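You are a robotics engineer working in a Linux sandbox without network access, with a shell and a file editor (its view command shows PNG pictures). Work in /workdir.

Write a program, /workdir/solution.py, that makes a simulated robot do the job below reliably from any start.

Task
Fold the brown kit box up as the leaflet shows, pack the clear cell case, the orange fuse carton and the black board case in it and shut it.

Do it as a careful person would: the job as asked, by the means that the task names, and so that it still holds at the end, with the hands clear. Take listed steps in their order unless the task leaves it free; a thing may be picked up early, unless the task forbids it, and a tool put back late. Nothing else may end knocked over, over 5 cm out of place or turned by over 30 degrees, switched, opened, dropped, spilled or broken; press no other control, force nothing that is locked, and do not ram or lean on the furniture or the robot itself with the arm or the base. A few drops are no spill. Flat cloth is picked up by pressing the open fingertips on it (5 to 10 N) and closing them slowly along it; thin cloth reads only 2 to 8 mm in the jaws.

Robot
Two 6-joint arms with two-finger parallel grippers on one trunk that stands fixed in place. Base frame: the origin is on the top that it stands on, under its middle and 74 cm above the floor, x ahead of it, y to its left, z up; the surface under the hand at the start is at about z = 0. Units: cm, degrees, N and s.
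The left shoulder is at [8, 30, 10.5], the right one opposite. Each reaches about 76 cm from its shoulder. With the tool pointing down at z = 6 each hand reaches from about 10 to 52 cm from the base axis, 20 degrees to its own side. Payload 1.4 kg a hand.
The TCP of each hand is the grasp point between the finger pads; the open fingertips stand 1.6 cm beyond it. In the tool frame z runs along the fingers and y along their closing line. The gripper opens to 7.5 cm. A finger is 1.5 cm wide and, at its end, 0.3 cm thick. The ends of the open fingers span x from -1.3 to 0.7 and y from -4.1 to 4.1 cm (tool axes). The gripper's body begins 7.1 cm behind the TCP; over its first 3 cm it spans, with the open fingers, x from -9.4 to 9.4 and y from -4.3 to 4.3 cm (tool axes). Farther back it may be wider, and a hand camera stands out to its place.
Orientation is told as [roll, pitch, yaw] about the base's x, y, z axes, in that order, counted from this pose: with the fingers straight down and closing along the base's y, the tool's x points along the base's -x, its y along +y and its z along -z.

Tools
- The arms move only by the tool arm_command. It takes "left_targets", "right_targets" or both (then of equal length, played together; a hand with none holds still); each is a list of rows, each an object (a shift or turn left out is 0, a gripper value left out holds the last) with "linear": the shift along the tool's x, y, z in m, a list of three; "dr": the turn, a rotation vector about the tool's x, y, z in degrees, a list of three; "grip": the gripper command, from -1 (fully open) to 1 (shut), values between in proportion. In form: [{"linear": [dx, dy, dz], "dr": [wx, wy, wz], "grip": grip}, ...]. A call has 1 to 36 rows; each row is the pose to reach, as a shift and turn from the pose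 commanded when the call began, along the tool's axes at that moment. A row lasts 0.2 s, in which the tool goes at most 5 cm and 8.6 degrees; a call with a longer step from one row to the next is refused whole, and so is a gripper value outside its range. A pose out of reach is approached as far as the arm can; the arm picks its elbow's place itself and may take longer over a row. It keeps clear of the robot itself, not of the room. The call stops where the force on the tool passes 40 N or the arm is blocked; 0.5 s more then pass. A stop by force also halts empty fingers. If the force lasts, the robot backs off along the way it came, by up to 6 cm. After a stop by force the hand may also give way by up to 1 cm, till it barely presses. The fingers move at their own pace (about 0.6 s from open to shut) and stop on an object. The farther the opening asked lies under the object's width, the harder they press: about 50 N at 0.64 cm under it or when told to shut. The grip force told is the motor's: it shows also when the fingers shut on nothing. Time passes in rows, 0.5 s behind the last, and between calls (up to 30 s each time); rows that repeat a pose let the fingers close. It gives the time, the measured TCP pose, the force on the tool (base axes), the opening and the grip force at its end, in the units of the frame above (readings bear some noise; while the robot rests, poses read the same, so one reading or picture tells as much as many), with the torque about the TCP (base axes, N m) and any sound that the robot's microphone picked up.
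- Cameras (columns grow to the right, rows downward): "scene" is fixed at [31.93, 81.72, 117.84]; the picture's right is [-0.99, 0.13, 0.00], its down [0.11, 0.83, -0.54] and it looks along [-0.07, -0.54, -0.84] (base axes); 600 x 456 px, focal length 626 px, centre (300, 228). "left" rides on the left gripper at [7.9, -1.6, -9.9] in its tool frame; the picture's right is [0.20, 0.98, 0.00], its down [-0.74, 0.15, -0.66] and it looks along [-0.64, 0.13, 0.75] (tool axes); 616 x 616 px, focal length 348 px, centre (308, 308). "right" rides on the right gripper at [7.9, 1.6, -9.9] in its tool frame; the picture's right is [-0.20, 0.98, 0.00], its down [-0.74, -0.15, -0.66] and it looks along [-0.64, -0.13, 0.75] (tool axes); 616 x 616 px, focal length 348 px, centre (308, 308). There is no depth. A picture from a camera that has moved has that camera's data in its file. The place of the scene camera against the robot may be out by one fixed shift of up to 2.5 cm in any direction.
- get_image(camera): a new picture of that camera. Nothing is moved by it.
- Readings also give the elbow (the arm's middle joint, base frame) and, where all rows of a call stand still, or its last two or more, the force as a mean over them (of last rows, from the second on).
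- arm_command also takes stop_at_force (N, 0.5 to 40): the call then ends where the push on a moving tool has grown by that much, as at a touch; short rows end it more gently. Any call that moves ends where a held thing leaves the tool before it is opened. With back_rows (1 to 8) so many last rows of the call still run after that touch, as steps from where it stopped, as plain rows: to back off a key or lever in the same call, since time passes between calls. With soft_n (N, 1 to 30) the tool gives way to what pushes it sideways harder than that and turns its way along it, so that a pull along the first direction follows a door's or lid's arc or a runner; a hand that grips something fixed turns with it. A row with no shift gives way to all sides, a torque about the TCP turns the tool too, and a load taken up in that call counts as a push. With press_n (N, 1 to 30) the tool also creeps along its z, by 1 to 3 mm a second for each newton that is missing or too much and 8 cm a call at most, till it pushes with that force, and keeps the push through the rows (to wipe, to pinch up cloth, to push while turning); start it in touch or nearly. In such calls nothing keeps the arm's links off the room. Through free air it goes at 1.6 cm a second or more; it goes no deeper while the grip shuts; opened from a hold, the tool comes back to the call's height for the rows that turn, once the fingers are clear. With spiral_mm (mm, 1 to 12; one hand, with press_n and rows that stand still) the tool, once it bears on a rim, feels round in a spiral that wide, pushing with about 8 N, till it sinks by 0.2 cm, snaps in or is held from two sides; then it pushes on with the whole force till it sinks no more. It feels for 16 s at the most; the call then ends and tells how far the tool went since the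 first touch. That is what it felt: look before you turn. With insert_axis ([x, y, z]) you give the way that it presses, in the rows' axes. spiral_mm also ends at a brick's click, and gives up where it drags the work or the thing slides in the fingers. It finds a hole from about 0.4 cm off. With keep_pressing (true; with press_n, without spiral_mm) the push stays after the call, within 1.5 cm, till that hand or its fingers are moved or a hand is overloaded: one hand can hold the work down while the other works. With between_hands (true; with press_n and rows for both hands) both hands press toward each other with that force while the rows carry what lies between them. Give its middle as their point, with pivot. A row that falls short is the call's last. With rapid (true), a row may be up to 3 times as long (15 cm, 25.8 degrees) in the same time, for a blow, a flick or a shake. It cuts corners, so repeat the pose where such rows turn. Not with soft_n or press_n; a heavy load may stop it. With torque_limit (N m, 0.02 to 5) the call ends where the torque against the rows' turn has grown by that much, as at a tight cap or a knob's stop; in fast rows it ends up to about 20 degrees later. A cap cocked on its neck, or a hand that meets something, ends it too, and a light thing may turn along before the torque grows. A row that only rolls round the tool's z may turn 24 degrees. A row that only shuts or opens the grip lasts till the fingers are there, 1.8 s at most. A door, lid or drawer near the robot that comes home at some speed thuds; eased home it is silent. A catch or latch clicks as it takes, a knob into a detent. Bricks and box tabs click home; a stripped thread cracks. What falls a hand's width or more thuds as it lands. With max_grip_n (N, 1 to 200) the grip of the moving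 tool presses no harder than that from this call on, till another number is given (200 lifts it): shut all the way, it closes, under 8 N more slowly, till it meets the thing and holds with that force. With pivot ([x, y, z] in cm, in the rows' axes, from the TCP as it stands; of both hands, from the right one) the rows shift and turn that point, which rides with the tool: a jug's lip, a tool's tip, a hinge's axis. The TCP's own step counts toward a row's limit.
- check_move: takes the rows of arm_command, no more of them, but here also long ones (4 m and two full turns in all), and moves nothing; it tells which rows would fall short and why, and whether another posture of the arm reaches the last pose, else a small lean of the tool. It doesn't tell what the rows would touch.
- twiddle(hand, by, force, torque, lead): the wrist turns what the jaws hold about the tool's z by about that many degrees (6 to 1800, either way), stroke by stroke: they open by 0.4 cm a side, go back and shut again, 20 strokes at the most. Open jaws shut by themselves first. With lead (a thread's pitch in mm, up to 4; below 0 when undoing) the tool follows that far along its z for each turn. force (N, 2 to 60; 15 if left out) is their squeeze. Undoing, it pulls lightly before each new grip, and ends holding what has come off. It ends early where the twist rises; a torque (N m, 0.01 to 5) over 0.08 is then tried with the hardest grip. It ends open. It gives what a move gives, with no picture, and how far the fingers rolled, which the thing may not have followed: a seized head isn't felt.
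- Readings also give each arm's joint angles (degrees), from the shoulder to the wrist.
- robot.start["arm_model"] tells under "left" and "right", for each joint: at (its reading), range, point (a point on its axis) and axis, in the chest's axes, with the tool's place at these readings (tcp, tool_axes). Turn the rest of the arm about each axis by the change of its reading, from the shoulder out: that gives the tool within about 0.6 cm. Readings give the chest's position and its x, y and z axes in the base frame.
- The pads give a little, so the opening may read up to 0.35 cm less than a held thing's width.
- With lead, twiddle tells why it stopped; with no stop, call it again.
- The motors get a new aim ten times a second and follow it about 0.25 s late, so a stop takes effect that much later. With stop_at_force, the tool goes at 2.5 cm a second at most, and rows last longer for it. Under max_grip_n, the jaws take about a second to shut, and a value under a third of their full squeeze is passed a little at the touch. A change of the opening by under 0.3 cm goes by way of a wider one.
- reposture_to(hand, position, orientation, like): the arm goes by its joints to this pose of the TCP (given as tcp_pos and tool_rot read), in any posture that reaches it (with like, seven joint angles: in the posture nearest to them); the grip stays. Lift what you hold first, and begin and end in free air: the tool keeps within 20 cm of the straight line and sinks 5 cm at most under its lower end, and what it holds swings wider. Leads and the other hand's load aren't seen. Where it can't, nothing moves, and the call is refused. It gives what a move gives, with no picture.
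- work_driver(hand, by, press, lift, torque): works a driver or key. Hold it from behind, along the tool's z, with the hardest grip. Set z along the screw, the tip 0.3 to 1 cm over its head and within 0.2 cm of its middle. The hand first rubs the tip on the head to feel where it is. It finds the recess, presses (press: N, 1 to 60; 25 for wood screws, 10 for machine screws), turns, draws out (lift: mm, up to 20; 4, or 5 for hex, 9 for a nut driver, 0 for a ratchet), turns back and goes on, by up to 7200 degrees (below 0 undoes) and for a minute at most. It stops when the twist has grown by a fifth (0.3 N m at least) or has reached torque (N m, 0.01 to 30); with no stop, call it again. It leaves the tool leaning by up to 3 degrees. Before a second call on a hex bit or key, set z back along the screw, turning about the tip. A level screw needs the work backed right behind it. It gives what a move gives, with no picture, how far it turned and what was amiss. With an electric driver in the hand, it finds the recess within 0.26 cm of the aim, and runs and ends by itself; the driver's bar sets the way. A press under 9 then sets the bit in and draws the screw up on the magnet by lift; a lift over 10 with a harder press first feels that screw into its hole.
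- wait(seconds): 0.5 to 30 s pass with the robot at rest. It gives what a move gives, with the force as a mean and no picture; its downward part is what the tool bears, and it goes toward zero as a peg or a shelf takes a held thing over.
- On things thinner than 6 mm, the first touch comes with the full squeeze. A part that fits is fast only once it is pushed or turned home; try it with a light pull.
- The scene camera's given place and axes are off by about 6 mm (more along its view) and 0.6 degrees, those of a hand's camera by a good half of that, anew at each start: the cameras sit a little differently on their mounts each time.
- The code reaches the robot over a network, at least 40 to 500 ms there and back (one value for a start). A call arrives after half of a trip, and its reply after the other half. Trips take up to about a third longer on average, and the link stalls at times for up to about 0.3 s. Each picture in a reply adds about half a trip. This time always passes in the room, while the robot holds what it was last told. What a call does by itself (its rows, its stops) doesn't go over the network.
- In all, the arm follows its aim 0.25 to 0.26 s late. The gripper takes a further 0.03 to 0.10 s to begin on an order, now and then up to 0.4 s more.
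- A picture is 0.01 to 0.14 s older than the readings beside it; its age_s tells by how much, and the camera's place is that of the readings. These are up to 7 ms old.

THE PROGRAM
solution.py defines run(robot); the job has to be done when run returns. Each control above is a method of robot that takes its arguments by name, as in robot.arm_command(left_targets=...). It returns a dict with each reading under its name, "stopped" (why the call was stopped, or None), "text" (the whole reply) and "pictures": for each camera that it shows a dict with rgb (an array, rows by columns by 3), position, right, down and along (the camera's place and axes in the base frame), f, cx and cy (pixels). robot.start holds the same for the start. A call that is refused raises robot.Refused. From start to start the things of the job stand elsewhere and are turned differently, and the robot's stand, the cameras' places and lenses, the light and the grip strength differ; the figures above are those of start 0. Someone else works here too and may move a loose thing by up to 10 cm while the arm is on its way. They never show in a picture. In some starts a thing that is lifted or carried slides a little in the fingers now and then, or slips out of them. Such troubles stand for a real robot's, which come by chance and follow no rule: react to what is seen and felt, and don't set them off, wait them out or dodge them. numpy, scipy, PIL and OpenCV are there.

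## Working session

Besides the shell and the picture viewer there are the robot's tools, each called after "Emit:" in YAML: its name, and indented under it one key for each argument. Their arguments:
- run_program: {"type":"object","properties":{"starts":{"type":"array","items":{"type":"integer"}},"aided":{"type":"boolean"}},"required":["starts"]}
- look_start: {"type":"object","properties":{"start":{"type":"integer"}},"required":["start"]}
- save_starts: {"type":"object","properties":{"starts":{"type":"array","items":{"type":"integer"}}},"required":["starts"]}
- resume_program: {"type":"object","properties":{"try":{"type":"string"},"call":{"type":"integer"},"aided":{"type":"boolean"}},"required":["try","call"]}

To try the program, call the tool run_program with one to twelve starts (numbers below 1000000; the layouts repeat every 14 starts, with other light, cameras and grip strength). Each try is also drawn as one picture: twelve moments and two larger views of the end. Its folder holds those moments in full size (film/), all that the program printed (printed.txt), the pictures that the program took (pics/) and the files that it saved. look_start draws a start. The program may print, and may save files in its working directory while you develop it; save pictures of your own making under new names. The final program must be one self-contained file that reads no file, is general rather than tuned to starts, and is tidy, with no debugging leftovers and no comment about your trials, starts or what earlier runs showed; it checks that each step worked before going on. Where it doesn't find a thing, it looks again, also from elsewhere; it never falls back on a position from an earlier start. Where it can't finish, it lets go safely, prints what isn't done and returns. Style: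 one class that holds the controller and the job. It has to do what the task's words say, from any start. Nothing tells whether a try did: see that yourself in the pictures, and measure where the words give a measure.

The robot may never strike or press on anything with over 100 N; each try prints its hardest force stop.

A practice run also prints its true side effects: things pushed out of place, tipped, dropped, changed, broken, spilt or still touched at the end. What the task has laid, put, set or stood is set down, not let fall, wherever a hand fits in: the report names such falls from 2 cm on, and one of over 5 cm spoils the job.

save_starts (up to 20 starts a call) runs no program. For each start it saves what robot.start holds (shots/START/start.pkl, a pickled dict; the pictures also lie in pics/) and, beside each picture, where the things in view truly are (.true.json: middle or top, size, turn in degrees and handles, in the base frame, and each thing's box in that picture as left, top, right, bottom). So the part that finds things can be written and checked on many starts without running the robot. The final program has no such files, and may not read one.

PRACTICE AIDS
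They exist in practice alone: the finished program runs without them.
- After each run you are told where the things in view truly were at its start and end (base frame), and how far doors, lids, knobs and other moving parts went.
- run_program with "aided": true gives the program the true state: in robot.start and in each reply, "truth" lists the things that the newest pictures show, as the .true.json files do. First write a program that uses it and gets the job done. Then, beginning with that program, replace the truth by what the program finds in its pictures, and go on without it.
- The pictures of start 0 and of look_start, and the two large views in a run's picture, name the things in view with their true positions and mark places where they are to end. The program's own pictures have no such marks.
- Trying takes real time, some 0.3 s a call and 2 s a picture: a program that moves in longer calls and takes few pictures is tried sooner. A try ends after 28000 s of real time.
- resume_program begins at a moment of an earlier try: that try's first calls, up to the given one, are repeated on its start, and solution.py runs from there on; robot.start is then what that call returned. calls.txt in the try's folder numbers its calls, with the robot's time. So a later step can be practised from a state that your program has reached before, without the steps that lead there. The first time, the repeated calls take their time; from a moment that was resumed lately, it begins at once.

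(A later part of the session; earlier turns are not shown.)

```bash
cd /workdir; cat src/05_box.py
```

```text
# ---------------------------------------------------------------- the box
CARD = .3
SHUT = 165.                     # a lid that has come round this far is shut
SPRUNG = 38.                    # a lid whose own crease rests beyond this sets its wings down on the back ears
Panel = namedtuple('Panel', 'parent hinge outward outline')


def both_halves(half):
    return half + [(x, -y) for x, y in half[::-1]]


def cut_panels():
    """The blank as it lies flat: each panel with its parent, a point of its crease, the way it runs on, its outline."""
    panels = {'floor': (None, (0, 0), X, both_halves([(6.4, 9.15), (-6.4, 9.15)])),
              'front': ('floor', (-6.4, 0), -X, both_halves([(-6.4, 9.15), (-10.33, 9.15)])),
              'rim': ('front', (-10.33, 0), -X, both_halves([(-10.33, 8.87), (-11.02, 8.86)])),
              'inner': ('rim', (-11.02, 0), -X, both_halves([(-11.02, 8.86), (-14.57, 8.59), (-14.58, 6.9), (-14.87, 6.7),
                                                             (-14.87, 3.5), (-14.58, 3.3)])),
              'back': ('floor', (6.4, 0), X, both_halves([(10.3, 8.95), (6.4, 8.95)])),
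              'lid': ('back', (10.3, 0), X, both_halves([(22.13, 8.7), (10.3, 8.7)])),
              'flap': ('lid', (22.13, 0), X, both_halves([(25.15, 7.04), (22.13, 8.17)]))}
    for name, s in SIDE.items():
        def flip(points):
            return [(x, y * s) for x, y in points[::s]]
        side = name + ' side'
        panels[side] = ('floor', (0, 9.15 * s), Y * s, flip([(6.05, 9.15), (6.05, 13.03), (-6.05, 13.03), (-6.05, 9.15)]))
        panels[name + ' front ear'] = (side, (-6.05, 11 * s), -X, flip(
            [(-6.05, 9.45), (-6.05, 12.83), (-8.96, 12.83), (-11, 11.82), (-11, 9.45)]))
        panels[name + ' back ear'] = (side, (6.05, 11 * s), X, flip(
            [(10.8, 9.45), (10.8, 11.81), (8.76, 12.82), (6.05, 12.82), (6.05, 9.45)]))
        panels[name + ' wing'] = ('lid', (17.3, 8.7 * s), Y * s, flip(
            [(21.44, 8.7), (20.27, 11.76), (14.37, 11.76), (12.78, 10.96), (11.44, 9.92), (10.84, 8.7)]))
    return {name: Panel(parent, vec(*hinge, CARD / 2), outward, np.array([(x, y, CARD / 2) for x, y in outline]))
            for name, (parent, hinge, outward, outline) in panels.items()}


PANELS = cut_panels()


def frame_of(pose):
    """Axes and origin of something that lies on the table at (x, y, yaw)."""
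    return about(Z, pose[2]), vec(pose[0], pose[1], 0)


def distance(a, b):
    """How far two poses lie apart; four degrees count as a cm."""
    return np.linalg.norm((a - b)[..., :2], axis=-1) + np.abs(wrap((a - b)[..., 2])) / 4


def panel_frames(pose, folds):
    """For each panel, the turn and shift that take it from the flat blank to its place."""
    frames = {'floor': frame_of(pose)}
    for name, panel in PANELS.items():
        if panel.parent:
            R, t = frames[panel.parent]
            fold = about(np.cross(panel.outward, Z), folds.get(name, 0.))
            frames[name] = R @ fold, t + R @ (panel.hinge - fold @ panel.hinge)
    return frames


def edge_points(outline, step):
    return np.array([a + (b - a) * k for a, b in zip(outline, np.roll(outline, -1, 0))
                     for k in np.arange(0, 1, 1 / np.ceil(np.linalg.norm(b - a) / step))])


def spread(outline, step):
    """Points along a flat outline and over its inside."""
    low, high = outline.min(0), outline.max(0)
    contour = outline[:, :2].astype(np.float32)
    return np.vstack([edge_points(outline, step)] + [
        vec(x, y, low[2]) for x in np.arange(low[0] + step, high[0], step)
        for y in np.arange(low[1] + step, high[1], step) if cv2.pointPolygonTest(contour, (x, y), True) > step / 3])


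PANEL_POINTS = {name: spread(panel.outline, 1.8) for name, panel in PANELS.items()}
PANEL_EDGES = {name: edge_points(panel.outline, .7) for name, panel in PANELS.items()}


def box_points(pose, folds, points=PANEL_POINTS):
    return np.vstack([points[name] @ R.T + t for name, (R, t) in panel_frames(pose, folds).items()])


def placed(ways, pose):
    """Ways given in the box frame, in the robot's frame."""
    R, t = frame_of(pose)
    return [w._replace(tip=R @ w.tip + t, axes=R @ w.axes, force=R @ w.force) for w in ways]


def all_placed(rows, pose):
    """The same for stacked ways."""
    R, t = frame_of(pose)
    return rows._replace(tip=rows.tip @ R.T + t, axes=R @ rows.axes, force=rows.force @ R.T)


def stacked(ways):
    """The fields of a list of ways as arrays."""
    return Way(*(np.array(field, float) for field in zip(*ways)))


def chosen(rows, index):
    """Some rows of arrays that belong together."""
    return type(rows)(*(field[index] for field in rows))


def between(start, ways, step, turn=6., newtons=3.):
    """The ways with as many points between them as keep each row within a step, a turn and a change of force."""
    rows = []
    for end in ways:
        rotation = spin_of(inverse(start.axes) @ end.axes)
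        count = max(np.linalg.norm(end.tip - start.tip) / step, np.linalg.norm(rotation) / turn,
                    np.linalg.norm(end.force - start.force) / newtons, abs(end.width - start.width) / 1.5)
        count = max(1, int(np.ceil(count - 1e-6)))
        for k in np.arange(1, count + 1) / count:
            rows.append(Way(start.tip + (end.tip - start.tip) * k, start.axes @ spin(rotation * k),
                            start.width + (end.width - start.width) * k,
                            start.force + (end.force - start.force) * k, end.finger))
        start = end
    return rows


def pad(point, push, finger, tilt=4., width=OPEN, force=np.zeros(3), lean=0.):
    """The pose that has the end of one finger's inner face at a point, facing the way of the push."""
    across = push * cos(tilt) + Z * sin(tilt)
    axes = about(across, lean) @ tool_axes(push * sin(tilt) - Z * cos(tilt), -finger * across)
    return Way(point + across * width / 2, axes, width, force, finger)


def leaning(azimuth, lean, roll):
    """Axes of a tool whose wrist stands off toward an azimuth, rolled about its fingers."""
    return about(Z, azimuth) @ about(Y, lean) @ about(Z, roll) @ DOWN


def arc(hinge, push, angle, radius):
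    """A point of a panel that has been raised by an angle from lying flat against the push."""
    return hinge + (Z * sin(angle) - push * cos(angle)) * radius


def normal(push, angle):
    """The way in which such a panel moves on."""
    return push * sin(angle) + Z * cos(angle)


def prise_ways(hinge, push, length, squeeze, finger):
    """Raises a flat panel a little, by the friction of a finger that is pushed hard against its edge."""
    def at(angle, beyond=0., height=-.15, force=0 * Z):
        return pad(arc(hinge, push, angle, length + beyond) + height * Z, push, finger, 7, 4.5, force)

    def lifting(a, newtons):
        return at(a, 0, -.12, newtons * normal(push, a) - arc(0, push, a, squeeze))

    return {'down': [at(0, 1.4, 3), at(0, 1.1, .5), at(0, .9, force=-6 * Z)],
            'bite': [at(0, force=squeeze * push - 6 * Z)],
            'lift': [at(0, force=squeeze * push)] + [lifting(*row) for row in (
                (5, 2.7), (10, 4.2), (15, 5.7), (20, 5.7), (25, 5.7), (25, 7), (26, 8.3), (27, 9.6), (28, 11))],
            'let go': [at(25), at(25, 1.4)]}


def crease_ways(hinge, push, length, angle, finger):
    """Sweeps a panel that stands a little off the table over to an angle, and follows it back to its rest."""
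    def at(a, force=0 * Z, clear=0.):
        point = arc(hinge, push, a, length - 1) - .15 * normal(push, a)
        if a < 88:
            point = arc(hinge, push, a, length) - Z - .15 * push
        return pad(np.maximum(point - clear * push, vec(-99, -99, .15)), push, finger, 10, 4.5, force)

    sweep = [at(45, 9 * push + Z)]
    sweep += [at(a, 4.5 * normal(push, a) + 1.5 * push) for a in np.arange(60, angle - 10, 15)]
    sweep += [at(angle, 8 * normal(push, angle))] * 3
    back = [at(a, clear=.4) for a in (*np.arange(angle - 20, 85, -20), 70)]
    return {'sweep': sweep, 'back': back + [back[-1]._replace(tip=back[-1].tip + 5 * Z)]}


def finger_end(depth):
    """Corners of the shut fingers' last cm, from the tip, in the tool's axes."""
    return np.array([(x, s * (.25 + .17 * d), -d) for d in (0, depth) for x in (.7, -.4 - .9 * d) for s in (1, -1)])


def finger_room(rows, points):
    """Least gap between the wedges of the fingers, at each of some ways (stacked), and some points."""
    x, y, z = np.moveaxis((points - rows.tip[:, None]) @ rows.axes, -1, 0)
    y = np.abs(y) - rows.width[:, None] / 2
    return np.max([x - .7, .74 * (.9 * z - .4 - x), z, -z - 7, y - .25 + .17 * z, -y], 0).min(1, initial=9)


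def ear_ways(side, end, lean, leaning_to, heel):
    """Leads an ear round its upright crease with the shut fingertips, then sets the side upright again.

    Directions are told as the ear's angle at which its outer face looks that way; heel is a first and a last one.
    Gives None unless the very tips touch the ear at first: a touch higher up would push the side over instead.
    """
    def outside(a):
        return side * Y * cos(a) + end * X * sin(a)

    def axes_at(a):
        return about(np.cross(Z, outside(leaning_to)), lean) @ tool_axes(-Z, np.cross(Z, outside(np.interp(a, (0, 150), heel))))

    def reach(a, depth):
        return (-finger_end(depth) @ axes_at(a).T @ outside(a)).max()

    def at(a, clear=0., newtons=0., above=0.):
        height = np.interp(a, (0, 70), (.9, 2.2))
        tip = vec(6.05 * end, 9.45 * side, height + above) + 3.4 * outside(a + 90)
        return Way(tip + (.15 + clear + reach(a, 3.3 - height)) * outside(a), axes_at(a), 0., -newtons * outside(a))

    def beside(clear, height, newtons=0.):
        return Way(vec(4 * end, (9.3 + reach(0, 1) + clear) * side, height), axes_at(0), 0., -newtons * side * Y)

    if any((-finger_end(1)[4:] @ axes_at(a).T @ outside(a)).max() > reach(a, 0) - .06 for a in (-10, 10, 30)):
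        return None
    return {'down': [at(-40, 1, above=4), at(-40, 1)],
            'sweep': [at(a, newtons=1.2) for a in (-25, -5, 15, 35, 55, 75, 95, 115, 135, 148)],
            'back': [at(a, .3) for a in (125, 100, 75)] + [at(75, .3, above=3)],
            'square': [beside(1.3, 5.2), beside(1.3, 2.8), beside(-.15, 2.8, 1.5), beside(1, 2.8), beside(1, 5.2)]}


def side_grip(side, x, closing, lean):
    """The jaws round a standing side."""
    return Way(vec(x, 9.4 * side, 1.3), about(Y, lean) @ tool_axes(-Z, closing * Y), 3.5)


def tipped(end, angle):
    """Turn and shift that tip the box over the crease of its front (-1) or back (1) wall."""
    R, hinge = about(Y, end * angle), vec(6.4 * end, 0, .15)
    return R, hinge - R @ hinge


def chain_ways(hinge, push, reach, finger, angles):
    """Raises a row of panels whose end is a little off the table through some angles."""
    def at(a):
        overlap, tilt = np.interp(a, (14, 32, 50, 70), (1.6, 2, 2.2, 2.1)), np.interp(a, (50, 70, 90), (20, 12, 0))
        tip = arc(hinge, push, a, reach) - overlap * Z if a < 70 else arc(hinge, push, a, reach - overlap)
        return pad(tip - .15 * push, push, finger, tilt, 4.5, 26 / reach * unit(push + normal(push, a)))

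    return {'under': [pad(arc(hinge, push, 0, reach + 1) + h * Z, push, finger, 20, 4.5) for h in (3.5, .15)],
            'raise': [at(a) for a in angles]}


def roll_ways(y, finger):
    """Starts the rim's first crease, rolls the inner wall over the ears and pushes its foot home."""
    upright, foot = pad(0, X, finger, 0).axes, vec(-6.4, y, .15)

    def pinching(front, newtons=0., width=0.):
        return Way(arc(foot, X, front, 3.93) + .25 * Z, upright, width, -newtons * normal(X, front))

    def pressing(x, z, force=0 * Z, tilt=0., width=4.):
        return pad(vec(x, y, z), -X, -finger, tilt, width, force)

    def clinching(tilt, newtons):
        return pressing(-5.5, 1.15, -newtons * Z, tilt, 1.1 + .03 * tilt)._replace(width=0.)

    def rolling(front, rim, inner, newtons, slant=0., tilt=0.):
        angle = front + rim + inner
        x, _, z = arc(foot, X, front, 3.93) + arc(0, X, front + rim, .69) + arc(0, X, angle, 2.9) - .15 * normal(X, angle)
        return pressing(x - .25 * (angle < 180), z, newtons * normal(X, angle + slant), tilt)

    return {'pinch': [pinching(90, width=2.)] + [pinching(90)] * 2,
            'bend': [pinching(a, n) for a, n in ((70, 0), (50, 3), (28, 6), (8, 6))],
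            'leave': [pinching(45), pinching(45, width=4.), pressing(-7, 8.3)],
            'behind': [pressing(-14, 8.3), pressing(-14, 4.2)],
            'roll': [rolling(20, 42, 0, 0), rolling(38, 44, 0, 1), rolling(55, 46, 0, 2), rolling(72, 48, 0, 3),
                     rolling(86, 52, 3, 3.5), rolling(90, 64, 8, 5)],
            'tuck': [rolling(90, 74, 16, 7.5, 10), rolling(90, 78, 35, 8.5, 10, 3), rolling(90, 80, 55, 8, 0, 6),
                     rolling(90, 84, 75, 8, -10, 7)],
            'inside': [pressing(-4.3, 6.5), pressing(-4.3, 1.6)],
            'near': [pressing(-4.6, 1.2, -7 * X, 4, 2.4)] * 2,
            'clinch': [clinching(0, 0)] * 4,
            'latch': [clinching(tilt, 8) for tilt in (0, 7, 12, 17, 22)],
            'off': [pressing(-5, 1.2, tilt=8, width=3.)] * 2 + [pressing(-4.8, 6)]}


def slanted(push, lean, roll, sway=0.):
    """Axes of a tool whose wrist trails a push by lean and stands to one side of it by sway."""
    return about(push, sway) @ leaning(np.degrees(np.arctan2(-push[1], -push[0])), lean, roll)


def touching(point, push, axes, depth, force):
    """The shut fingers, at some depth from their tip, against a point."""
    along = axes[:, 2]
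    facing = unit(push - along * (push @ along))
    return Way(point + depth * along - facing * (finger_end(depth)[4:] @ axes.T @ facing).max(), axes, 0., force)


def pushing(end, push, angle, axes, overlap, force=0 * Z):
    """The shut fingers against the outer face of a raised panel, reaching over its end by overlap."""
    outside = -normal(push, angle)
    depth = overlap if axes[:, 2] @ outside > -.1 else 0.
    return touching(end + .15 * outside - (overlap - depth) * arc(0, push, angle, 1), push, axes, depth, force)


def ramp_ways(hinge, push, raised, wing, roll, sway):
    """Sets the fingers as a ramp under a wing or the flap of the raised lid, and sweeps it over once the lid is flat."""
    angle, leans, overlaps = (152, (44, 25, 16), (1.6, 1.15, .85)) if wing else (100, (40, 28, -8), (1.7, 1.6, 1.6))

    def at(a, newtons=0., shift=0 * Z):
        axes = slanted(push, np.interp(a, (38, 60, 105), leans), roll, sway)
        way = pushing(arc(hinge, push, a, 3.04), push, a, axes, np.interp(a, (45, 85, 130), overlaps),
                      newtons * normal(push, max(a, np.interp(a, (38, 78), (48, 78)))))
        sunk = max(.3 - (way.tip + finger_end(1) @ axes.T)[:, 2].min(), 0) * (a < 90)
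        return way._replace(tip=way.tip + shift + sunk * Z)

    R, t = tipped(1, -raised)
    edge = R @ arc(hinge, push, 0, 3.04) + t - .15 * Z
    low, high = np.split(at(38).tip + finger_end(1) @ at(38).axes.T, 2)
    beside_edge = low + (high - low) * ((edge - low)[:, 2:] / (high - low)[:, 2:]).clip(0, 9)
    short = -np.clip(((beside_edge - edge) @ push).max() + .1, 0, 1) * push
    return {'under': [at(38, shift=shift) for shift in (5.5 * Z - 2.8 * push, .6 * Z - 2.8 * push, .6 * Z + short)],
            'down': [at(38, shift=short)],
            'sweep': [at(a, 7.5 if wing and a > 85 else 4.5) for a in (38, 50, 62, *range(75, angle - 15, 15), angle, angle)],
            'back': [at(a, shift=-.4 * push) for a in (*range(angle - 20, 85, -20), 75)] + [at(75, shift=5 * Z - push)]}


def lid_end(y, angle):
    """A point of the flap's crease; the lid turns first about the back wall's foot and then about its top."""
    return arc(vec(6.4, y, .15), -X, min(angle, 90), 3.9) + arc(0, -X, angle, 11.83)


def back_ways(y, roll, sway, first):
    """Raises the back wall by the lid's end. The first time it is laid back, for the wings to be folded on the table."""
    def at(a, newtons=0., shift=0 * Z):
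        axes = slanted(-X, np.interp(a, (20, 90), (20, 12)), roll, sway)
        way = pushing(lid_end(y, a) + arc(0, -X, a, 3.02 * first), -X, a, axes, 1.8, newtons * normal(-X, a))
        return way._replace(tip=way.tip + shift)

    def on_top(a):
        return at(45)._replace(tip=arc(vec(6.4, y, CARD), -X, a, 16.8), force=-normal(-X, a))

    stages = {'under': [at(10, shift=1.8 * X + 7 * Z), at(10, shift=1.8 * X)],
              'raise': [at(10, 1)] + [at(a, 2) for a in (22, 35, 50, 65, 80, 92, 100)],
              'back': [at(a, shift=.5 * X) for a in (90, 75, 60, 45)] + [at(42, shift=2 * X + 5 * Z)]}
    return {**stages, 'lay': [on_top(a) for a in (55, 38, 20, 4)], 'off': [on_top(30)]} if first else stages


def reopen_ways(y, roll, sway):
    """Lays a lid that has sprung up back on the table and bends its flap out, which takes the set out of their creases."""
    axes = slanted(-X, 0, roll, sway)

    def inside(a, clear=.2, newtons=1.5, shift=0 * Z):
        point = arc(vec(6.4, y, .15), -X, max(a - 54, 0), 3.9) + arc(0, -X, a, 9.8) + clear * normal(-X, a)
        return Way(point + shift, axes, 0., -newtons * normal(-X, a))

    def on_flap(a, newtons):
        return touching(arc(vec(22.13, y, .15), -X, a, 2.1) + .15 * normal(-X, a), X, axes, 0., -newtons * normal(-X, a))

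    return {'front': [inside(110, 6.2, 0, 7 * Z), inside(110, 6.2, 0)],
            'open': [inside(100, 3), inside(80, 1.8), inside(60, .8), inside(40), inside(20), inside(6)],
            'unbend': [on_flap(a, newtons) for a, newtons in ((80, 0), (60, 5), (35, 7), (8, 7))],
            'off': [inside(10, 1, 0, 2 * X), inside(35, 4, 0)]}


def shut_ways(y, finger, sway, start, angle, bent):
    """Draws the lid over from an angle with one finger, folds the flap under with the other and presses the lid home.

    A lid whose crease is bent already is taken lower down, so that the finger pulls the back wall upright by it.
    """
    def at(a, lean, forward=0., down=0., shift=0 * Z):
        overlap = np.interp(a, (50, 90, 130), (1.8, 2, 2.2) + np.clip(bent / 15, 0, 1.3) * vec(1, 1, 0))
        point = lid_end(y, a) - overlap * arc(0, -X, max(a, 90 + lean), 1) - .2 * normal(-X, a)
        return pad(point + shift, -X, finger, -lean, 6.8, -forward * X - down * Z, sway)

    def on_lid(a):
        return lid_end(y, a) - arc(0, -X, a, 4.2) - .2 * normal(-X, a)

    def cradling(a, flap, radius, down=2.5, clear=0.):
        span = lid_end(y, a) + arc(0, -X, a + flap, radius) - (.15 + clear) * normal(-X, a + flap) - on_lid(a)
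        tilt = np.degrees(np.arcsin(unit(span)[2]))
        return pad(on_lid(a), -X, finger, tilt, np.linalg.norm(span), -down * Z, sway)._replace(finger=-finger)

    def pressing(a, lean, down, width):
        return pad(on_lid(a), -X, finger, -lean, width, -down * Z, sway)

    draw = [(47, start), (62, start + 3, 1, -.5), (75, start + 8, 1.5), (90, start + 10, 2, 1),
            (104, start + 10, 2, 2.5), (116, start + 10, 1.5, 3), (131, start / 2 + 6, .5, 3.5)]
    draw = [row for row in draw if row[0] > angle - 8]
    above = np.interp(angle, (47, 90), (5, 3))
    return {'behind': [at(angle - 5, draw[0][1], shift=2 * X + above * Z), at(angle - 5, draw[0][1], shift=1.5 * X)],
            'draw': [at(*row) for row in draw],
            'swing': [at(143, 4, 0, 4), at(150, -8, 0, 3.5)],
            'cradle': [cradling(149, 45, 2.55, clear=.4), cradling(149, 62, 2.55)],
            'fold': [cradling(150, 82, 2.75, 2.7), cradling(151, 102, 2.65, 2.7), cradling(153, 126, 2.3, 2.7)],
            'tuck': [cradling(a, 126, 2.3, 5.1) for a in (161, 170)],
            'press': [pressing(171, 10, 5, 4.25), pressing(175, -2, 6, 5.2), pressing(178, -8, 7, 5.4), pressing(181, -10, 9, 5.4)]}


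def stoppers(y):
    """Ways (stacked) in which the shut fingertips can stand against the back wall."""
    return stacked([touching(vec(6.55, y, 2.2), -X, leaning(azimuth, lean, roll), 0., -5 * X)
                    for azimuth, lean in ((0, 18), (0, 30), (40, 22), (-40, 22), (40, 35), (-40, 35), (60, 38), (-60, 38))
                    for roll in range(0, 360, 30)])


def holds(points, newtons, pull=0 * Z, height=CARD):
    """Ways (stacked) in which the shut fingertips can press on some points of the card."""
    axes = leaning(*np.array(list(product(range(0, 360, 30), (12, 25, 38), range(0, 360, 45)))).T)
    tips = np.repeat([(point[0], point[1], height) for point in points], len(axes), 0)
    return Way(tips, np.tile(axes, (len(points), 1, 1)), 0 * tips[:, 0], 0 * tips + pull - newtons * Z, 0 * tips[:, 0])


def lid_press(hold, angle):
    """The way of a hold on the lid while that is raised by an angle."""
    R, t = tipped(1, -angle)
    return hold._replace(tip=R @ hold.tip + t, force=0 * Z)


def eased(way, shift=0 * Z):
    """A way without its force, shifted."""
    return way._replace(tip=way.tip + shift, force=0 * way.force)


def pushed(way, force):
    return way._replace(force=way.force + force)


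def hovering(hold):
    return eased(hold, HOVER)


def slipping_out(hold):
    """Where a hand that holds the box from inside goes to when the lid is over it."""
    return eased(hold, 3 * Z - 2 * hold.axes[..., 2] - 3.5 * X)


def standing_off(stopper):
    return eased(stopper, HOVER + X)


# Ways to hold the box and to leave off (both stacked), the standing card to keep clear of and by how much,
# and the stages that the hold lasts for if not for all.
Hold = namedtuple('Hold', 'ways exits card margin stages')
# A way to do a step: the working hand, its ways stage by stage, and the other hand's holds.
Option = namedtuple('Option', 'hand stages holds')
# An option with the room that it leaves and with one way for each hold.
Plan = namedtuple('Plan', 'room hand stages holds')
NO_PLAN = Plan(-1., None, None, None)


# Poses of the box near which both arms have room for a step; their mirror images serve for the mirrored steps.
STATIONS = {'left side': [(21, 19, 135), (27, 18, 40), (21, 8, 60)], 'right side': [(19, 14, 150)],
            'right back ear': [(22, 16, 135)], 'right front ear': [(17, 12, 140)],
            'left front ear': [(19, 16, 135), (29, 26, 100)], 'left back ear': [(24, 20, 150), (29, 26, 60)],
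            'front crease': [(20, 5, 75)], 'front': [(20, 5, 75)], 'back crease': [(20, 5, 75), (17, 12, 30)],
            'left wing': [(16, 9, 0), (17, 0, 30)], 'right wing': [(22, 21, -40)], 'flap': [(24, 18, -95)],
            'lid': [(24, 12, -105)], 'reopen': [(24, 3, 55)], 'back': [(20, 3, 65)], 'pack': [(19, 11, -60), (19, 4, 15)],
            'shut': [(25, 2, 180), (21, 13, -162)]}
BENCH, BENCH_RADIUS = vec(23, 15, 0), 30.                 # the room that the box needs on its way between them
GRID = vec(1.5, 1.5, 7.5)                                 # the steps in which its poses are searched
OVERHANG = 6.                                             # how far flat card may stand out over the table's edge


def mirrored(step):
    """A step's name with left and right swapped."""
    return ' '.join(OTHER.get(word, word) for word in step.split())


def outcomes(step):
    """The folds that a step should leave, and then others that it may leave."""
    side, kind, raised = step.split()[0], step.split()[-1], 16
    creases, *angles = {
        'side': ((step, side + ' front ear', side + ' back ear'), (89, -25, -25), (68, 0, 0), (35, 0, 0), (4, 0, 0)),
        'ear': ((step, side + ' side'), (90, 89), (50, 89), (15, 89), (-25, 89)),
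        'crease': ((side,), (raised if side == 'back' else 12,), (8,), (2,)),
        'front': (('front', 'rim', 'inner'), (89, 84, 96), (60, 50, 50), (55, 45, 0), (50, 0, 0), (20, 45, 0), (10, 0, 0)),
        'wing': ((step, 'back'), (97, raised), (72, raised), (45, raised), (10, raised)),
        'flap': ((step, 'back'), (63, raised), (35, raised), (5, raised)),
        'back': (('back',), (raised,), (30,), (45,)),
        'lid': (('back',), (47,), (30,), (raised,)),
        'reopen': (('back', 'lid', 'flap'), (13, 13, 22), (13, 13, 55), (13, 13, 85), (30, 35, 60), (52, 52, 60), (88, 92, 88)),
        'shut': (('back', 'lid', 'flap'), (88, 92, 88), (88, 70, 75), (70, 55, 75), (51, 51, 75), (47, 0, 70))}[kind]
    return [dict(zip(creases, folds)) for folds in angles]


class Trouble(Exception):
    """A step cannot be done."""


# ---------------------------------------------------------------- the things to pack
HIDDEN, OTHER_SORT, TABLE, BROWN, PAPER, GREEN, ORANGE, YELLOW = range(8)
# Length, width and height; its Y in the box; the size of what isn't clear; the sort of its pixels and how well they fill it.
Item = namedtuple('Item', 'size slot seen sort share')
ITEMS = {'clear cell case': Item(vec(7.4, 4.4, 2.3), 5., vec(6.7, 3.6, 2.1), GREEN, .8),
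         'orange fuse carton': Item(vec(7.2, 3.2, 2.8), 0., vec(7.2, 3.2, 2.8), ORANGE, .85),
         'black board case': Item(vec(7.7, 4.5, 2.2), -5., vec(7.7, 4.5, 2.2), YELLOW, .55)}
# A way to take a thing somewhere: the room at its ends, the hand, its grip, and the thing's poses and heights.
Carry = namedtuple('Carry', 'room hand grip poses heights')


def item_points(name, pose):
    """Points on the top of a thing that lies at (x, y, yaw)."""
    R, t = frame_of(pose)
    return np.array([(x, y, 1) for x in (-.5, -.17, .17, .5) for y in (-.5, 0, .5)]) * ITEMS[name].size @ R.T + t


def item_grips(name):
    """Ways (stacked) of having the jaws round a thing, and how unwelcome each is."""
    size = ITEMS[name].size
    grips = stacked([Way(vec(x, 0, max(.9, size[2] - 1.6)), about(Y, lean) @ tool_axes(-Z, closing * Y), size[1] + 1)
                     for x in (0, -2.2, 2.2) for closing in (1, -1) for lean in range(-36, 37, 12)])
    return grips, 6 * (1 + grips.axes[:, 2, 2]) + .3 * np.abs(grips.tip[:, 0])


def glide(corners, step=1.5, turn=5.):
    """Evenly spaced poses (x, y, yaw) along straight legs."""
    corners = np.array(corners)
    gone = np.r_[0, np.cumsum(np.linalg.norm(np.diff(corners, axis=0) / (step, step, turn), axis=1))]
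    return np.array([np.interp(np.linspace(0, gone[-1], 2 + int(gone[-1])), gone, column) for column in corners.T]).T


def node_at(grid, poses):
    """The numbers of those poses of a grid (by yaw, x and y) that lie nearest to some others."""
    x, y, yaw = np.round((poses - grid[0, 0, 0]) / GRID).astype(int).T
    return np.ravel_multi_index((yaw, x, y), grid.shape[:3], mode=('wrap', 'clip', 'clip'))


def round_the_base(hand, start, end, least):
    """Three poses between two others, on an arc that keeps so far off an arm's base."""
    base, k = vec(6, 30 * SIDE[hand], 0), vec(.25, .5, .75)
    x, y, yaw = (np.array([start, end]) - base).T
    radius, azimuth, yaw = (a + (b - a) * k for a, b in (np.hypot(x, y), np.arctan2(y, x), yaw))
    radius = np.maximum(radius, least)
    return base + np.c_[radius * np.cos(azimuth), radius * np.sin(azimuth), yaw]


def riding(way, poses):
    """A way that is fixed to a thing, at each of the thing's poses."""
    R, ones = about(Z, poses[:, 2]), np.ones(len(poses))
    return Way(R @ way.tip + poses * vec(1, 1, 0), R @ way.axes, way.width * ones, R @ way.force, way.finger * ones)


def dragging(ways, toward):
    """Ways that press something on the table, with the force added that its friction takes on the way somewhere."""
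    toward = toward * vec(1, 1, 0)
    return [way._replace(force=way.force - .45 * way.force[2] * toward / max(np.linalg.norm(toward), 2)) for way in ways]


def pose_held(hand, grip):
    """The pose of a thing, from the pose of the hand and of its grip on the thing."""
    R = hand.axes @ grip.axes.T
    yaw = np.degrees(np.arctan2(R[1, 0] - R[0, 1], R[0, 0] + R[1, 1]))
    return vec(*(hand.tip - about(Z, yaw) @ grip.tip)[:2], yaw)
```

```bash
cd /workdir; cat src/40_shift.py src/35_views.py
```

```text
    # ------------------------------------------------------------ moving the box about
    def table_room(self, shape, poses, points, overhang=0.):
        """Least gap, at each pose, between a thing's points and the trunk, the arms' bases, fixed things, the edge and points."""
        world = shape @ inverse(about(Z, poses[:, 2])) + (poses * vec(1, 1, 0))[:, None]
        gap = np.minimum(np.hypot(world[..., 0], world[..., 1]) - 5.5, self.ground_room(world, overhang))
        bases = np.hypot(world[..., 0] - 6, np.maximum(np.abs(np.abs(world[..., 1]) - 30) - 6, 0)) - 4.5
        gap = np.where(shape[:, 2] > .8, np.minimum(gap, bases), gap).min(1)
        if len(points):
            gap = np.minimum(gap, gaps(world, np.zeros(len(shape)), points, np.zeros(len(points))) - .7)
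        return gap

    def grid_room(self, grid):
        """The room that the box, and a hand on one of its sides, have at each pose of a grid."""
        shape, things = box_points((0, 0, 0), self.folds), self.obstacles('box') * vec(1, 1, 0)
        low, high = (self.table_room(point[None], GROUND.reshape(-1, 3), things, OVERHANG).reshape(GROUND.shape[:2]) for point in (0 * Z, Z))
        handles = [9.3 * SIDE[hand] * Y[None] for hand in HANDS if self.folds[hand + ' side'] >= 55]

        def least(gap, points):
            return np.array([self.cell(gap + 9, points @ about(Z, layer[0, 0, 2]).T + layer[..., None, :]).min(-1, initial=99) - 9
                             for layer in grid])

        room = np.minimum(least(low, shape[shape[:, 2] <= .8][::2]), least(high, shape[shape[:, 2] > .8][::2]))
        return np.minimum(room, np.max([least(high, point) - 5 for point in handles], 0)) if handles else room

    def box_routes(self):
        """A grid of poses round the box's own, the toil of sliding it to each, and the node before each on that way."""
        spans = [np.arange(np.floor(min(low - now, 0) / step), max(high - now, 0) / step + 1) * step
                 for now, step, low, high in zip(self.pose, GRID, (11, -39), (41, 39))]
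        grid = self.pose + np.stack(np.meshgrid(np.arange(0, 1 if self.is_flat() else 360, GRID[2]), *spans, indexing='ij'), -1)[..., [1, 2, 0]]
        room, poses = self.grid_room(grid).ravel(), grid.reshape(-1, 3)
        toil, graph = 1 + np.maximum(2.5 - room, 0) ** 2 / 2 + 30 * np.maximum(-room, 0), 0
        for step in product((-1, 0, 1), (-1, 0, 1), (0,) if self.is_flat() else (-1, 0, 1)):
            ends = node_at(grid, poses + step * GRID)
            weights = .75 * np.linalg.norm(step) * (toil + toil[ends])
            graph = graph + sparse.csr_matrix((weights, (np.arange(len(ends)), ends)), (len(ends),) * 2)
        return grid, *sparse.csgraph.dijkstra(graph, indices=node_at(grid, self.pose), return_predecessors=True)

    def box_route(self, goal):
        """Poses that take the box to a goal with as much room as can be had on a short way."""
        grid, _, before = self.box_routes()
        nodes = [node_at(grid, goal)]
        while before[nodes[-1]] >= 0:
            nodes.append(before[nodes[-1]])
        poses = np.vstack([grid.reshape(-1, 3)[nodes[::-1]], goal])
        poses[:, 2] = np.unwrap(poses[:, 2], period=360)
        poses[1:-1] = (poses[:-2] + poses[1:-1] + poses[2:]) / 3
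        return glide(poses)

    def box_grips(self):
        """Ways to take hold of the box: a standing side between the jaws, or else two fingertips on the flat card."""
        if self.is_flat():
            return [Way(vec(x, 0, CARD), about(heading(a), lean) @ tool_axes(-Z, heading(a)), OPEN, -9 * Z)
                    for x in (4.5, -2, 12) for a in range(0, 360, 45) for lean in (0, 20, -20)]
        return [Way(vec(0, 9.3 * SIDE[hand], 1.7), about(Y, lean) @ tool_axes(-Z, closing * Y), 2.6 if self.packed else 3.5)
                for hand in HANDS if self.folds[hand + ' side'] >= 55 for closing in (1, -1) for lean in (0, 20, -20, 35, -35)]

    def shift_box(self, goal, within):
        """Slides the box over the table to a pose, taking hold as often as it needs."""
        for attempt in range(10):
            if self.is_flat():
                goal = vec(goal[0], goal[1], self.pose[2])
            if distance(self.pose, goal) < within + .1 * attempt:
                return
            poses, things, best = self.box_route(goal), self.obstacles('box'), (0, None)
            card = box_points((0, 0, 0), self.folds)
            for hand, grip in product(HANDS, self.box_grips()):
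                room, arm = self.rate(hand, riding(grip, poses), things)
                room[0] = min(room[0], self.rate(hand, riding(eased(grip, 5 * Z), poses[:1]))[0][0])
                count = np.argmin(np.r_[room, 0] > .7)
                if count > 1:
                    tall = card[card[:, 2] > 4.6] @ about(Z, poses[0, 2]).T + poses[0] * vec(1, 1, 0)
                    clear = gaps(arm[0, 0, WRIST:], BALLS[WRIST:, 4], tall, np.zeros(len(tall))) if len(tall) else 3
                    score = count + min(room[:count].min(), clear, 3) / 2 - 8 * (1 + grip.axes[2, 2]) - .3 * abs(grip.tip[0] - 4.5) + 4
                    if score > best[0] and clear > 0:
                        best = score, (hand, grip, poses[:count])
            if best[1] is None:
                raise Trouble('no hand can move the box')
            self.slide(*best[1])
        raise Trouble('the box does not get to its place')

    def slide(self, hand, grip, poses):
        """Leads the box along some poses by one grip."""
        pinch, above = not grip.force.any(), eased(grip, 5 * Z)
        held = grip._replace(width=0.) if pinch else grip
        self.make_way(hand, riding(grip, poses[::2]))
        self.travel(hand, placed([above], self.pose)[0])
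        self.confirm_box(hand)
        self.work({hand: [above, eased(grip, Z)]}, 1.5)
        self.work({hand: [eased(grip), held, held]}, .4, max_grip_n=30)
        poses, lead = poses + np.linspace(1, 0, len(poses))[:, None] * wrap(self.pose - poses[0]), np.zeros(3)
        for part in [poses[k:k + 4] for k in range(1, len(poses), 4)] + [poses[-1:]]:
            ways = [placed([held], pose + lead)[0] for pose in part]
            self.move({hand: ways if pinch else dragging(ways, part[-1] - self.pose)}, 1.5 if pinch else 1.)
            self.pose = pose_held(self.here(hand), grip)
            lead = np.clip(lead + .8 * wrap(part[-1] - self.pose), -vec(3, 3, 12), vec(3, 3, 12))
        self.work({hand: [eased(held), eased(grip), eased(grip), above]})
        self.loosen(vec(.8, .8, 3) if pinch else LOOSE)
        if not any([self.see_box(self.snap(camera)) for camera in ((hand,) if pinch else ('scene', hand))]):
            self.find_box()

    # ------------------------------------------------------------ carrying the things
    def grip_rooms(self, name, pose, box_pose, width):
        """The room that each hand has with each grip of a thing at a pose, and on its way down to it."""
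        card, edges = (box_points(box_pose, self.folds, points) for points in (PANEL_POINTS, PANEL_EDGES))
        near = np.vstack([edges[edges[:, 2] > 1.5]] + [item_points(other, at) for other, at in self.items.items() if other != name])
        grips = all_placed(item_grips(name)[0], pose)
        grips = grips._replace(width=np.maximum(grips.width, width))
        room = np.min([[self.rate(hand, eased(grips, up * Z), card[card[:, 2] > 4.6])[0] for hand in HANDS] for up in (0, 5.5)], 0)
        return np.minimum(np.minimum(room, 2), 2 * finger_room(grips, near) + .2)

    def carry_choices(self, name, goal, box_pose):
        """Room, hand, grip and end pose for taking a thing to a goal, the best first."""
        start, (grips, costs) = self.items[name], item_grips(name)
        at_start, choices = self.grip_rooms(name, start, box_pose, self.opening(name)), []
        for turn in wrap(goal[2] - start[2]) + vec(0, 180, -180):
            end = vec(goal[0], goal[1], start[2] + turn)
            room = np.minimum(at_start, self.grip_rooms(name, end, box_pose, 0))
            choices += [(room[h, k] - costs[k] - abs(turn) / 300, room[h, k], HANDS[h], chosen(grips, k), end)
                        for h, k in np.argwhere(room > .3)]
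        return [choice[1:] for choice in sorted(choices, key=lambda choice: -choice[0])]

    def carry_plan(self, name, goal, box_pose, tries=90):
        """The lowest way of taking a thing to a goal, or None."""
        start, points = self.items[name], self.obstacles(name, box_pose)
        tall, shape = points[points[:, 2] > 4.6], item_points(name, (0, 0, 0))
        choices, random, best = self.carry_choices(name, goal, box_pose), np.random.default_rng(0), None
        for attempt in range(tries * bool(choices)):
            room, hand, grip, end = choices[random.integers(min(len(choices), 1 + attempt // 3))]
            stops = round_the_base(hand, start, end, (23, 18, 28)[attempt % 3])
            poses = glide([start, *stops + random.normal(size=3) * min(attempt, 20) * vec(.35, .35, 1), end], 2, 8)
            low = np.interp(self.table_room(shape * vec(1, 1, 0), poses, points * vec(1, 1, 0), 9), (3, 7), (5, 2))
            levels, free = np.array([low, 0 * low + 11, 0 * low + 17.5]), []
            for heights, middle in zip(levels, (4, 8.5, 15)):
                gap = self.table_room(shape + middle * Z, poses, tall)
                arm = self.rate(hand, eased(riding(grip, poses), heights[:, None] * Z), tall)[0]
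                free.append((gap > min(.8, gap[[0, -1]].min() - .2)) & (arm > min(.5, room - .2)))
                if free[0].all():
                    return Carry(room, hand, grip, poses, low)
            taken = ndimage.maximum_filter1d(np.argmax(free, 0), 5), np.arange(len(poses))
            if np.array(free)[taken].all() and (best is None or levels[taken].sum() < best.heights.sum() - 20):
                best = Carry(room, hand, grip, poses, levels[taken])
        return best

    def in_box(self, pose):
        """A pose in the box frame."""
        R, t = frame_of(self.pose)
        return R.T @ (pose * vec(1, 1, 0) - t) + wrap(2 * (pose[2] - self.pose[2])) / 2 * Z

    def lies_in_box(self, name):
        return (np.abs(self.in_box(self.items[name])[:2]) < (6.4, 9.15)).all()

    def opening(self, name):
        """How wide the jaws may open round a thing where it lies."""
        return ITEMS[name].size[1] + 1.2 if self.lies_in_box(name) else OPEN

    def confirm_item(self, name, hand):
        """Corrects a thing's place from where a hand is, and tells by how much."""
        before = self.items[name]
        share, pose = self.see_item(name, self.snap(hand), CARD * self.lies_in_box(name))
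        if share < .35:
            del self.items[name]
            raise Trouble(f'the {name} is not where it was')
        self.items[name] = vec(pose[0], pose[1], before[2] + wrap(2 * (pose[2] - before[2])) / 2)
        return distance(self.items[name], before)

    def holds_item(self, name, hand):
        return abs(self.readings[hand + '_gripper_width'] + .15 - ITEMS[name].size[1]) < .7

    def carry(self, name, goal, into_box=False):
        """Picks a thing up, sets it down at a goal (one in the box frame, if it is to go into the box) and looks at it there."""
        def at(pose, height, width):
            return placed([grip._replace(tip=grip.tip + height * Z, width=width)], pose)[0]

        def goal_now():
            R, t = frame_of(self.pose)
            return R @ goal + t + self.pose[2] * Z if into_box else goal

        def set_down(pose, floor, width):
            self.move({hand: [at(pose, floor + 1, 0)] * 2})
            self.move({hand: [at(pose, floor, 0)]}, .3)
            self.move({hand: [at(pose, floor, width)] * 2 + [at(pose, 5.5, width)]})
            self.items[name] = pose

        for _ in range(4):
            plan = self.carry_plan(name, goal_now(), self.pose)
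            if plan is None:
                raise Trouble(f'no hand can carry the {name}')
            _, hand, grip, poses, heights = plan
            self.calibrate(hand)
            self.make_way(hand, eased(riding(grip, poses), heights[:, None] * Z))
            width = self.opening(name)
            self.travel(hand, at(self.items[name], 5.5, width))
            if self.confirm_item(name, hand) < 3:
                break
        poses[0], planned = self.items.pop(name), goal_now()
        self.move({hand: [at(poses[0], height, width) for height in (5, 1, .4, 0)]})
        self.move({hand: [at(poses[0], 0, 0)] * 2}, max_grip_n=25)
        if not self.holds_item(name, hand):
            raise Trouble(f'the jaws have not got the {name}')
        ways = [at(pose, height, 0) for pose, height in zip(poses, heights)]
        self.move({hand: ways}, 2.5)
        if not self.holds_item(name, hand):
            raise Trouble(f'the {name} has slipped from the jaws')
        if into_box and (self.see_box(self.snap(hand)) is False or distance(goal_now(), planned) > 2.5):
            self.move({hand: ways[::-1]}, 2.5)
            set_down(poses[0], 0, width)
            raise Trouble('the box is not where it was')
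        end = goal_now()
        end[2] = poses[-1, 2] + wrap(2 * (end[2] - poses[-1, 2])) / 2
        self.move({hand: [at(end, heights[-1], 0), at(end, min(heights[-1], 5), 0)]})
        set_down(end, CARD * into_box, ITEMS[name].size[1] + (.8 if into_box else 3))
        self.move({hand: [at(end, 5.5, OPEN)] * 2})
        self.confirm_item(name, hand)

    def drag_plan(self, name):
        """The hand, its way of pressing on a thing and the poses that take that to where it is easier to grip, or None."""
        start, shape = self.items[name], item_points(name, (0, 0, 0))
        taken = np.vstack([self.obstacles(name), box_points(self.pose, self.folds)]) * vec(1, 1, 0)
        presses, needed = holds([0 * Z], 5, height=ITEMS[name].size[2]), min(self.table_room(shape, start[None], taken)[0] - .3, 1)

        def ease(pose):
            return np.mean([np.sort(self.grip_rooms(name, pose + turn * Z, self.pose, OPEN).max(0))[-8:].clip(-2) for turn in (-12, 12)])

        ways = [glide([start, start + far * heading(azimuth)]) for far in (5, 9, 14) for azimuth in range(0, 360, 24)]
        ways = [(ease(poses[-1]) - len(poses) / 50, poses) for poses in ways if self.table_room(shape, poses, taken).min() > needed]
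        for _, poses in sorted(ways, key=lambda way: -way[0]):
            rooms = np.min([[self.rate(hand, all_placed(rows, pose), self.obstacles(name))[0] for hand in HANDS]
                            for rows in (presses, eased(presses, HOVER)) for pose in poses[[0, len(poses) // 2, -1]]], 0)
            if rooms.max() > .3:
                h, k = np.unravel_index((np.minimum(rooms, 2) - 1.5 * presses.axes[:, 2, 2]).argmax(), rooms.shape)
                return HANDS[h], chosen(presses, k), poses
        return None

    def drag(self, name):
        """Draws a thing that no grip can take away over the table, by the fingertips on its top."""
        plan = self.drag_plan(name)
        if plan is None:
            raise Trouble(f'the {name} is out of reach')
        hand, press, poses = plan
        self.calibrate(hand)
        self.make_way(hand, riding(press, poses))
        self.travel(hand, placed([eased(press, HOVER)], poses[0])[0])
        if self.confirm_item(name, hand) < 2:
            poses += np.linspace(1, 0, len(poses))[:, None] * (self.items.pop(name) - poses[0])
            self.move({hand: placed([eased(press, Z), eased(press), press], poses[0])}, .4)
            self.move({hand: dragging([placed([press], pose)[0] for pose in poses], poses[-1] - poses[0])}, .8)
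            self.rise(hand, 6)
            self.items[name] = poses[-1]
            self.confirm_item(name, hand)

    def in_the_way(self, name):
        return np.linalg.norm((self.items[name] - BENCH * vec(1, self.mirror, 0))[:2]) < BENCH_RADIUS

    def parking(self, name):
        """A place out of the box's way to which a thing can be carried, or None."""
        spots = GROUND[::2, ::2].reshape(-1, 3)
        taken = np.vstack([self.obstacles(name), box_points(self.pose, self.folds)[::3]]) * vec(1, 1, 0)
        room = self.table_room(Z[None], spots, taken)
        away = np.linalg.norm(spots - BENCH * vec(1, self.mirror, 0), axis=1) - BENCH_RADIUS
        from_base = spots - vec(6, 0, 0) - 30 * np.sign(spots[:, 1:2]) * Y
        radius = np.linalg.norm(from_base, axis=1)
        scores = np.minimum(away, 12) + np.minimum(room, 11) + 6 * (spots[:, 1] * self.mirror > 0) - np.abs(radius - 32) / 4
        scores[(away < 3) | (spots[:, 0] < 10) | (room < 7) | (radius < 17) | (radius > 48)] = -np.inf
        for _ in range(25):
            k = scores.argmax()
            if np.isinf(scores[k]):
                break
            goal = spots[k] + np.degrees(np.arctan2(from_base[k, 1], from_base[k, 0])) * Z
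            plan = self.carry_plan(name, goal, self.pose, 30)
            if plan and plan.room > .6:
                return goal
            scores[np.linalg.norm(spots - spots[k], axis=1) < 5] = -np.inf
        return None

    # ------------------------------------------------------------ looking from chosen places
    def lookouts(self, hand, target, scatter):
        """Some views that a hand's camera could have of a point and round it, from free air."""
        last, count = self.last_views[hand], 3000
        azimuth, lean, roll, far = self.random.random((4, count))
        axes = leaning(360 * azimuth, 70 * lean, 360 * roll)
        cameras = target + self.random.normal(size=(count, 3)) * vec(scatter, scatter, 0)
        cameras -= axes @ unit(vec(-.35, .08 * SIDE[hand], .93)) * (17 + 38 * far[:, None] ** 2)
        tips = cameras - axes @ (last.mount.origin - TIP)
        q, reach = self.angles(hand, tips, axes)
        q = q[(within_limits(q) > 4) & (q[:, 2] > 25) & (reach > 1) & (tips[:, 2] > 6)][:250]
        q = q[self.free_room(hand, q, OPEN, self.obstacles()) > 3]
        nearest = np.argsort(np.abs((q - self.wanted[hand]) * SWING).max(1))[:8]
        return [last._replace(q=angles, width=OPEN) for angles in np.vstack([q[nearest], q[:18]])]

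    def look_from(self, view):
        self.travel(view.camera, self.way_at(view.camera, view.q, OPEN))
        return self.snap(view.camera)

    def doubt_left(self, view, interest):
        """How unsure some values would still be after a picture from a place."""
        eye = self.eye(view)
        outline = outline_of(eye, view.colours.shape[:2], self.pose, self.folds)
        outline = chosen(outline, (pick(self.robot_in(view), outline.pixels) == 0) & (self.ground_room(cast(eye, outline.pixels, 0)) > 1))
        if len(outline.points) < 25:
            return np.inf
        rates, noises = self.outline_rates(view, eye, outline, self.pose, self.folds), blur_of(eye, outline)
        return np.sum(interest @ corrected(self.doubt, rates, 0 * noises, noises * np.sqrt(1 + len(noises) / 25))[1] * interest)

    def study(self, hand, interest, target, scatter, count, guesses=()):
        """Takes pictures of the box till some values are sure enough. Tells whether it was seen; None if it wasn't looked for."""
        seen = None
        for _ in range(count):
            doubt = np.sum(interest @ self.doubt * interest)
            if doubt < 1 and (seen or not guesses):
                break
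            self.park(OTHER[hand])
            views = self.lookouts(hand, target, scatter)
            left = np.array([self.doubt_left(view, interest) for view in views] + [np.inf])
            if left.min() > (np.inf if guesses and not seen else .85 * doubt) or np.isinf(left.min()):
                break
            way_there = np.array([np.abs((view.q - self.wanted[hand]) * SWING).max() for view in views])
            view = self.look_from(views[np.argmin(np.log(np.maximum(left[:-1], .4)) + way_there / 400)])
            seen = bool(self.see_box(view, guesses) or seen)
        return seen

    def calibrate(self, hand, count=6):
        """Looks at the box from several places, till it is known where the hand's fingertips truly go on it."""
        random, origin = np.random.default_rng(1), frame_of(self.pose)[1]
        azimuth, lean, roll = random.random((3, 300))
        tips = BENCH * vec(1, self.mirror, 0) + random.normal(size=(300, 3)) * vec(7, 9, 0) + Z
        q, reach = self.angles(hand, tips, leaning(360 * azimuth, 30 * lean, 360 * roll))
        interest = np.zeros((12, 3, len(self.state)))
        for rates, k in zip(interest, np.flatnonzero((within_limits(q) > 0) & (reach > 0))):
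            rates[:, SLOTS[hand]][:, :21] = error_rates(hand, q[k], tips[k])[3:, :21]
            rates[:, SLOTS['pose']] = -np.c_[X, Y, np.radians(np.cross(Z, tips[k] - origin))]
        interest = interest.reshape(36, -1) / 6 / .14
        return self.study(hand, interest, box_points(self.pose, self.folds).mean(0), 6, count)

    def inspect(self, hand, guesses):
        """Finds out how some creases stand, of which the first guess is the likeliest."""
        spread_ = 6. if len(guesses) > 1 else 3.
        self.expect(guesses[0], [14. if 'ear' in name and angle < 0 else spread_ for name, angle in guesses[0].items()])
        self.loosen(vec(.4, .4, 1.5))
        crease = next(iter(guesses[0]))
        R, t = panel_frames(self.pose, self.folds)[crease]
        names = [name for name in guesses[0] if name == crease or name.endswith(('side', 'lid'))]
        interest = np.eye(len(self.state))[fold_slots(names)] / np.array([[5. if 'ear' in name else 2.2] for name in names])
        if self.study(hand, interest, R @ PANELS[crease].outline.mean(0) + t, 4, 2, guesses[1:]) is not True and len(guesses) > 1:
            self.find_box(guesses[1:])

    def inspect_again(self, hand, guesses):
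        self.inspect(hand, [{name: self.folds[name] for name in guesses[0]}] + guesses)

    def confirm_box(self, hand):
        """Makes sure, from where a hand is, that the box has not been moved."""
        before = self.pose
        missed = self.see_box(self.snap(hand)) is False and not self.see_box(self.snap('scene'))
        if missed or distance(self.pose, before) > 2.5:
            raise Trouble('the box is not where it was')

    def nearer_hand(self, point):
        return 'left' if point[1] > 0 else 'right'

    def views_round(self):
        """Pictures of the table: the scene camera's with the arms out of the way, then the hands' toward several sides."""
        self.park_both()
        yield self.snap('scene')
        for hand in HANDS[::self.mirror]:
            for turn in (0, 35, -35):
                q = vec(turn, -25, 85, 84, 90, 0)
                if self.free_room(hand, q[None], OPEN, self.obstacles())[0] > 2:
                    yield self.look_from(self.last_views[hand]._replace(q=q))
            yield self.snap('scene')
            self.park(hand)

    def views_of_box(self):
        """Pictures toward where the box was, from the scene camera and from high above it; then those all round."""
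        self.park_both()
        yield self.snap('scene')
        near, interest = self.nearer_hand(self.pose), np.eye(len(self.state))[SLOTS['pose']]
        for hand in (near, OTHER[near]):
            views = [view for view in self.lookouts(hand, box_points(self.pose, self.folds).mean(0), 3)
                     if self.way_at(hand, view.q, OPEN).tip[2] > 15]
            for view in sorted(views, key=lambda view: self.doubt_left(view, interest))[:2]:
                yield self.look_from(view)
            yield self.snap('scene')
            self.park(hand)
        yield from self.views_round()

    def find_box(self, guesses=()):
        """Searches for the box, first near where it was."""
        for view in self.views_of_box():
            middle = box_points(self.pose, self.folds).mean(0) * vec(1, 1, 0) + self.pose[2] * Z
            if self.search_box(view, middle, (12, 12, 45), guesses) or self.discover_box(view, guesses):
                return
        raise Trouble('the box is nowhere to be seen')

    def note_items(self, views):
        """Takes the things' places from the pictures that show them best."""
        for name in ITEMS:
            share, pose = max((self.see_item(name, view) for view in views), key=lambda seen: seen[0])
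            if share > .25 and name not in self.packed:
                self.items[name] = pose

    def watch_items(self):
        """Looks whether the things to pack still lie where they did, and clears away those that have come into the box's way."""
        view = self.snap('scene') if self.items else None
        for name, before in list(self.items.items()):
            share, pose = self.see_item(name, view)
            if share > .5 and np.linalg.norm((pose - before)[:2]) > 3:
                self.items[name] = pose
                if self.in_the_way(name) and not self.lies_in_box(name):
                    self.put_away(name)

    def find_item(self, name):
        """Searches for a thing with the scene camera, and then with the hands wherever that could not see the table."""
        self.park_both()
        view, places = self.snap('scene'), GROUND[::2, ::2].reshape(-1, 3)
        places = places[(self.ground_room(places) > 2) & (np.hypot(places[:, 0] - 6, np.abs(places[:, 1]) - 30) < 56)]
        for _ in range(14):
            share, pose = self.see_item(name, view)
            if share > .3:
                self.items[name] = pose
                return
            bare = ndimage.binary_opening(~np.isin(self.on_ground(view, slabs(self.pose, self.folds)), (TABLE, )), iterations=2)
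            places = places[self.cell(bare, places)]
            if not len(places):
                break
            target = places[self.random.integers(len(places))]
            hand = self.nearer_hand(target)
            self.park(OTHER[hand])
            views = self.lookouts(hand, target, 2)
            if views:
                view = self.look_from(max(views, key=lambda v: pick(1 - self.robot_in(v), project(self.eye(v), places)[0]).sum()))
        raise Trouble(f'the {name} is nowhere to be seen')

    def survey(self):
        """Finds the box, the table with what stands on it and the things to pack, and gets to know the nearer arm."""
        first = {camera: self.snap(camera, picture) for camera, picture in self.readings['pictures'].items()}
        found = self.discover_box(first['scene'])
        self.remember(first['scene'])
        self.map_table()
        for view in self.views_round():
            found = (found and self.see_box(view)) or self.discover_box(view)
            self.remember(view)
            if found and self.map_table():
                break
        if not found:
            raise Trouble('the box is nowhere to be seen')
        hand = self.nearer_hand(self.pose)
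        self.mirror = SIDE[hand]
        self.note_items(self.views)
        self.calibrate(hand)
        self.map_table()
        self.note_items(self.views)
        for name in ITEMS:
            if name not in self.items:
                self.find_item(name)
```

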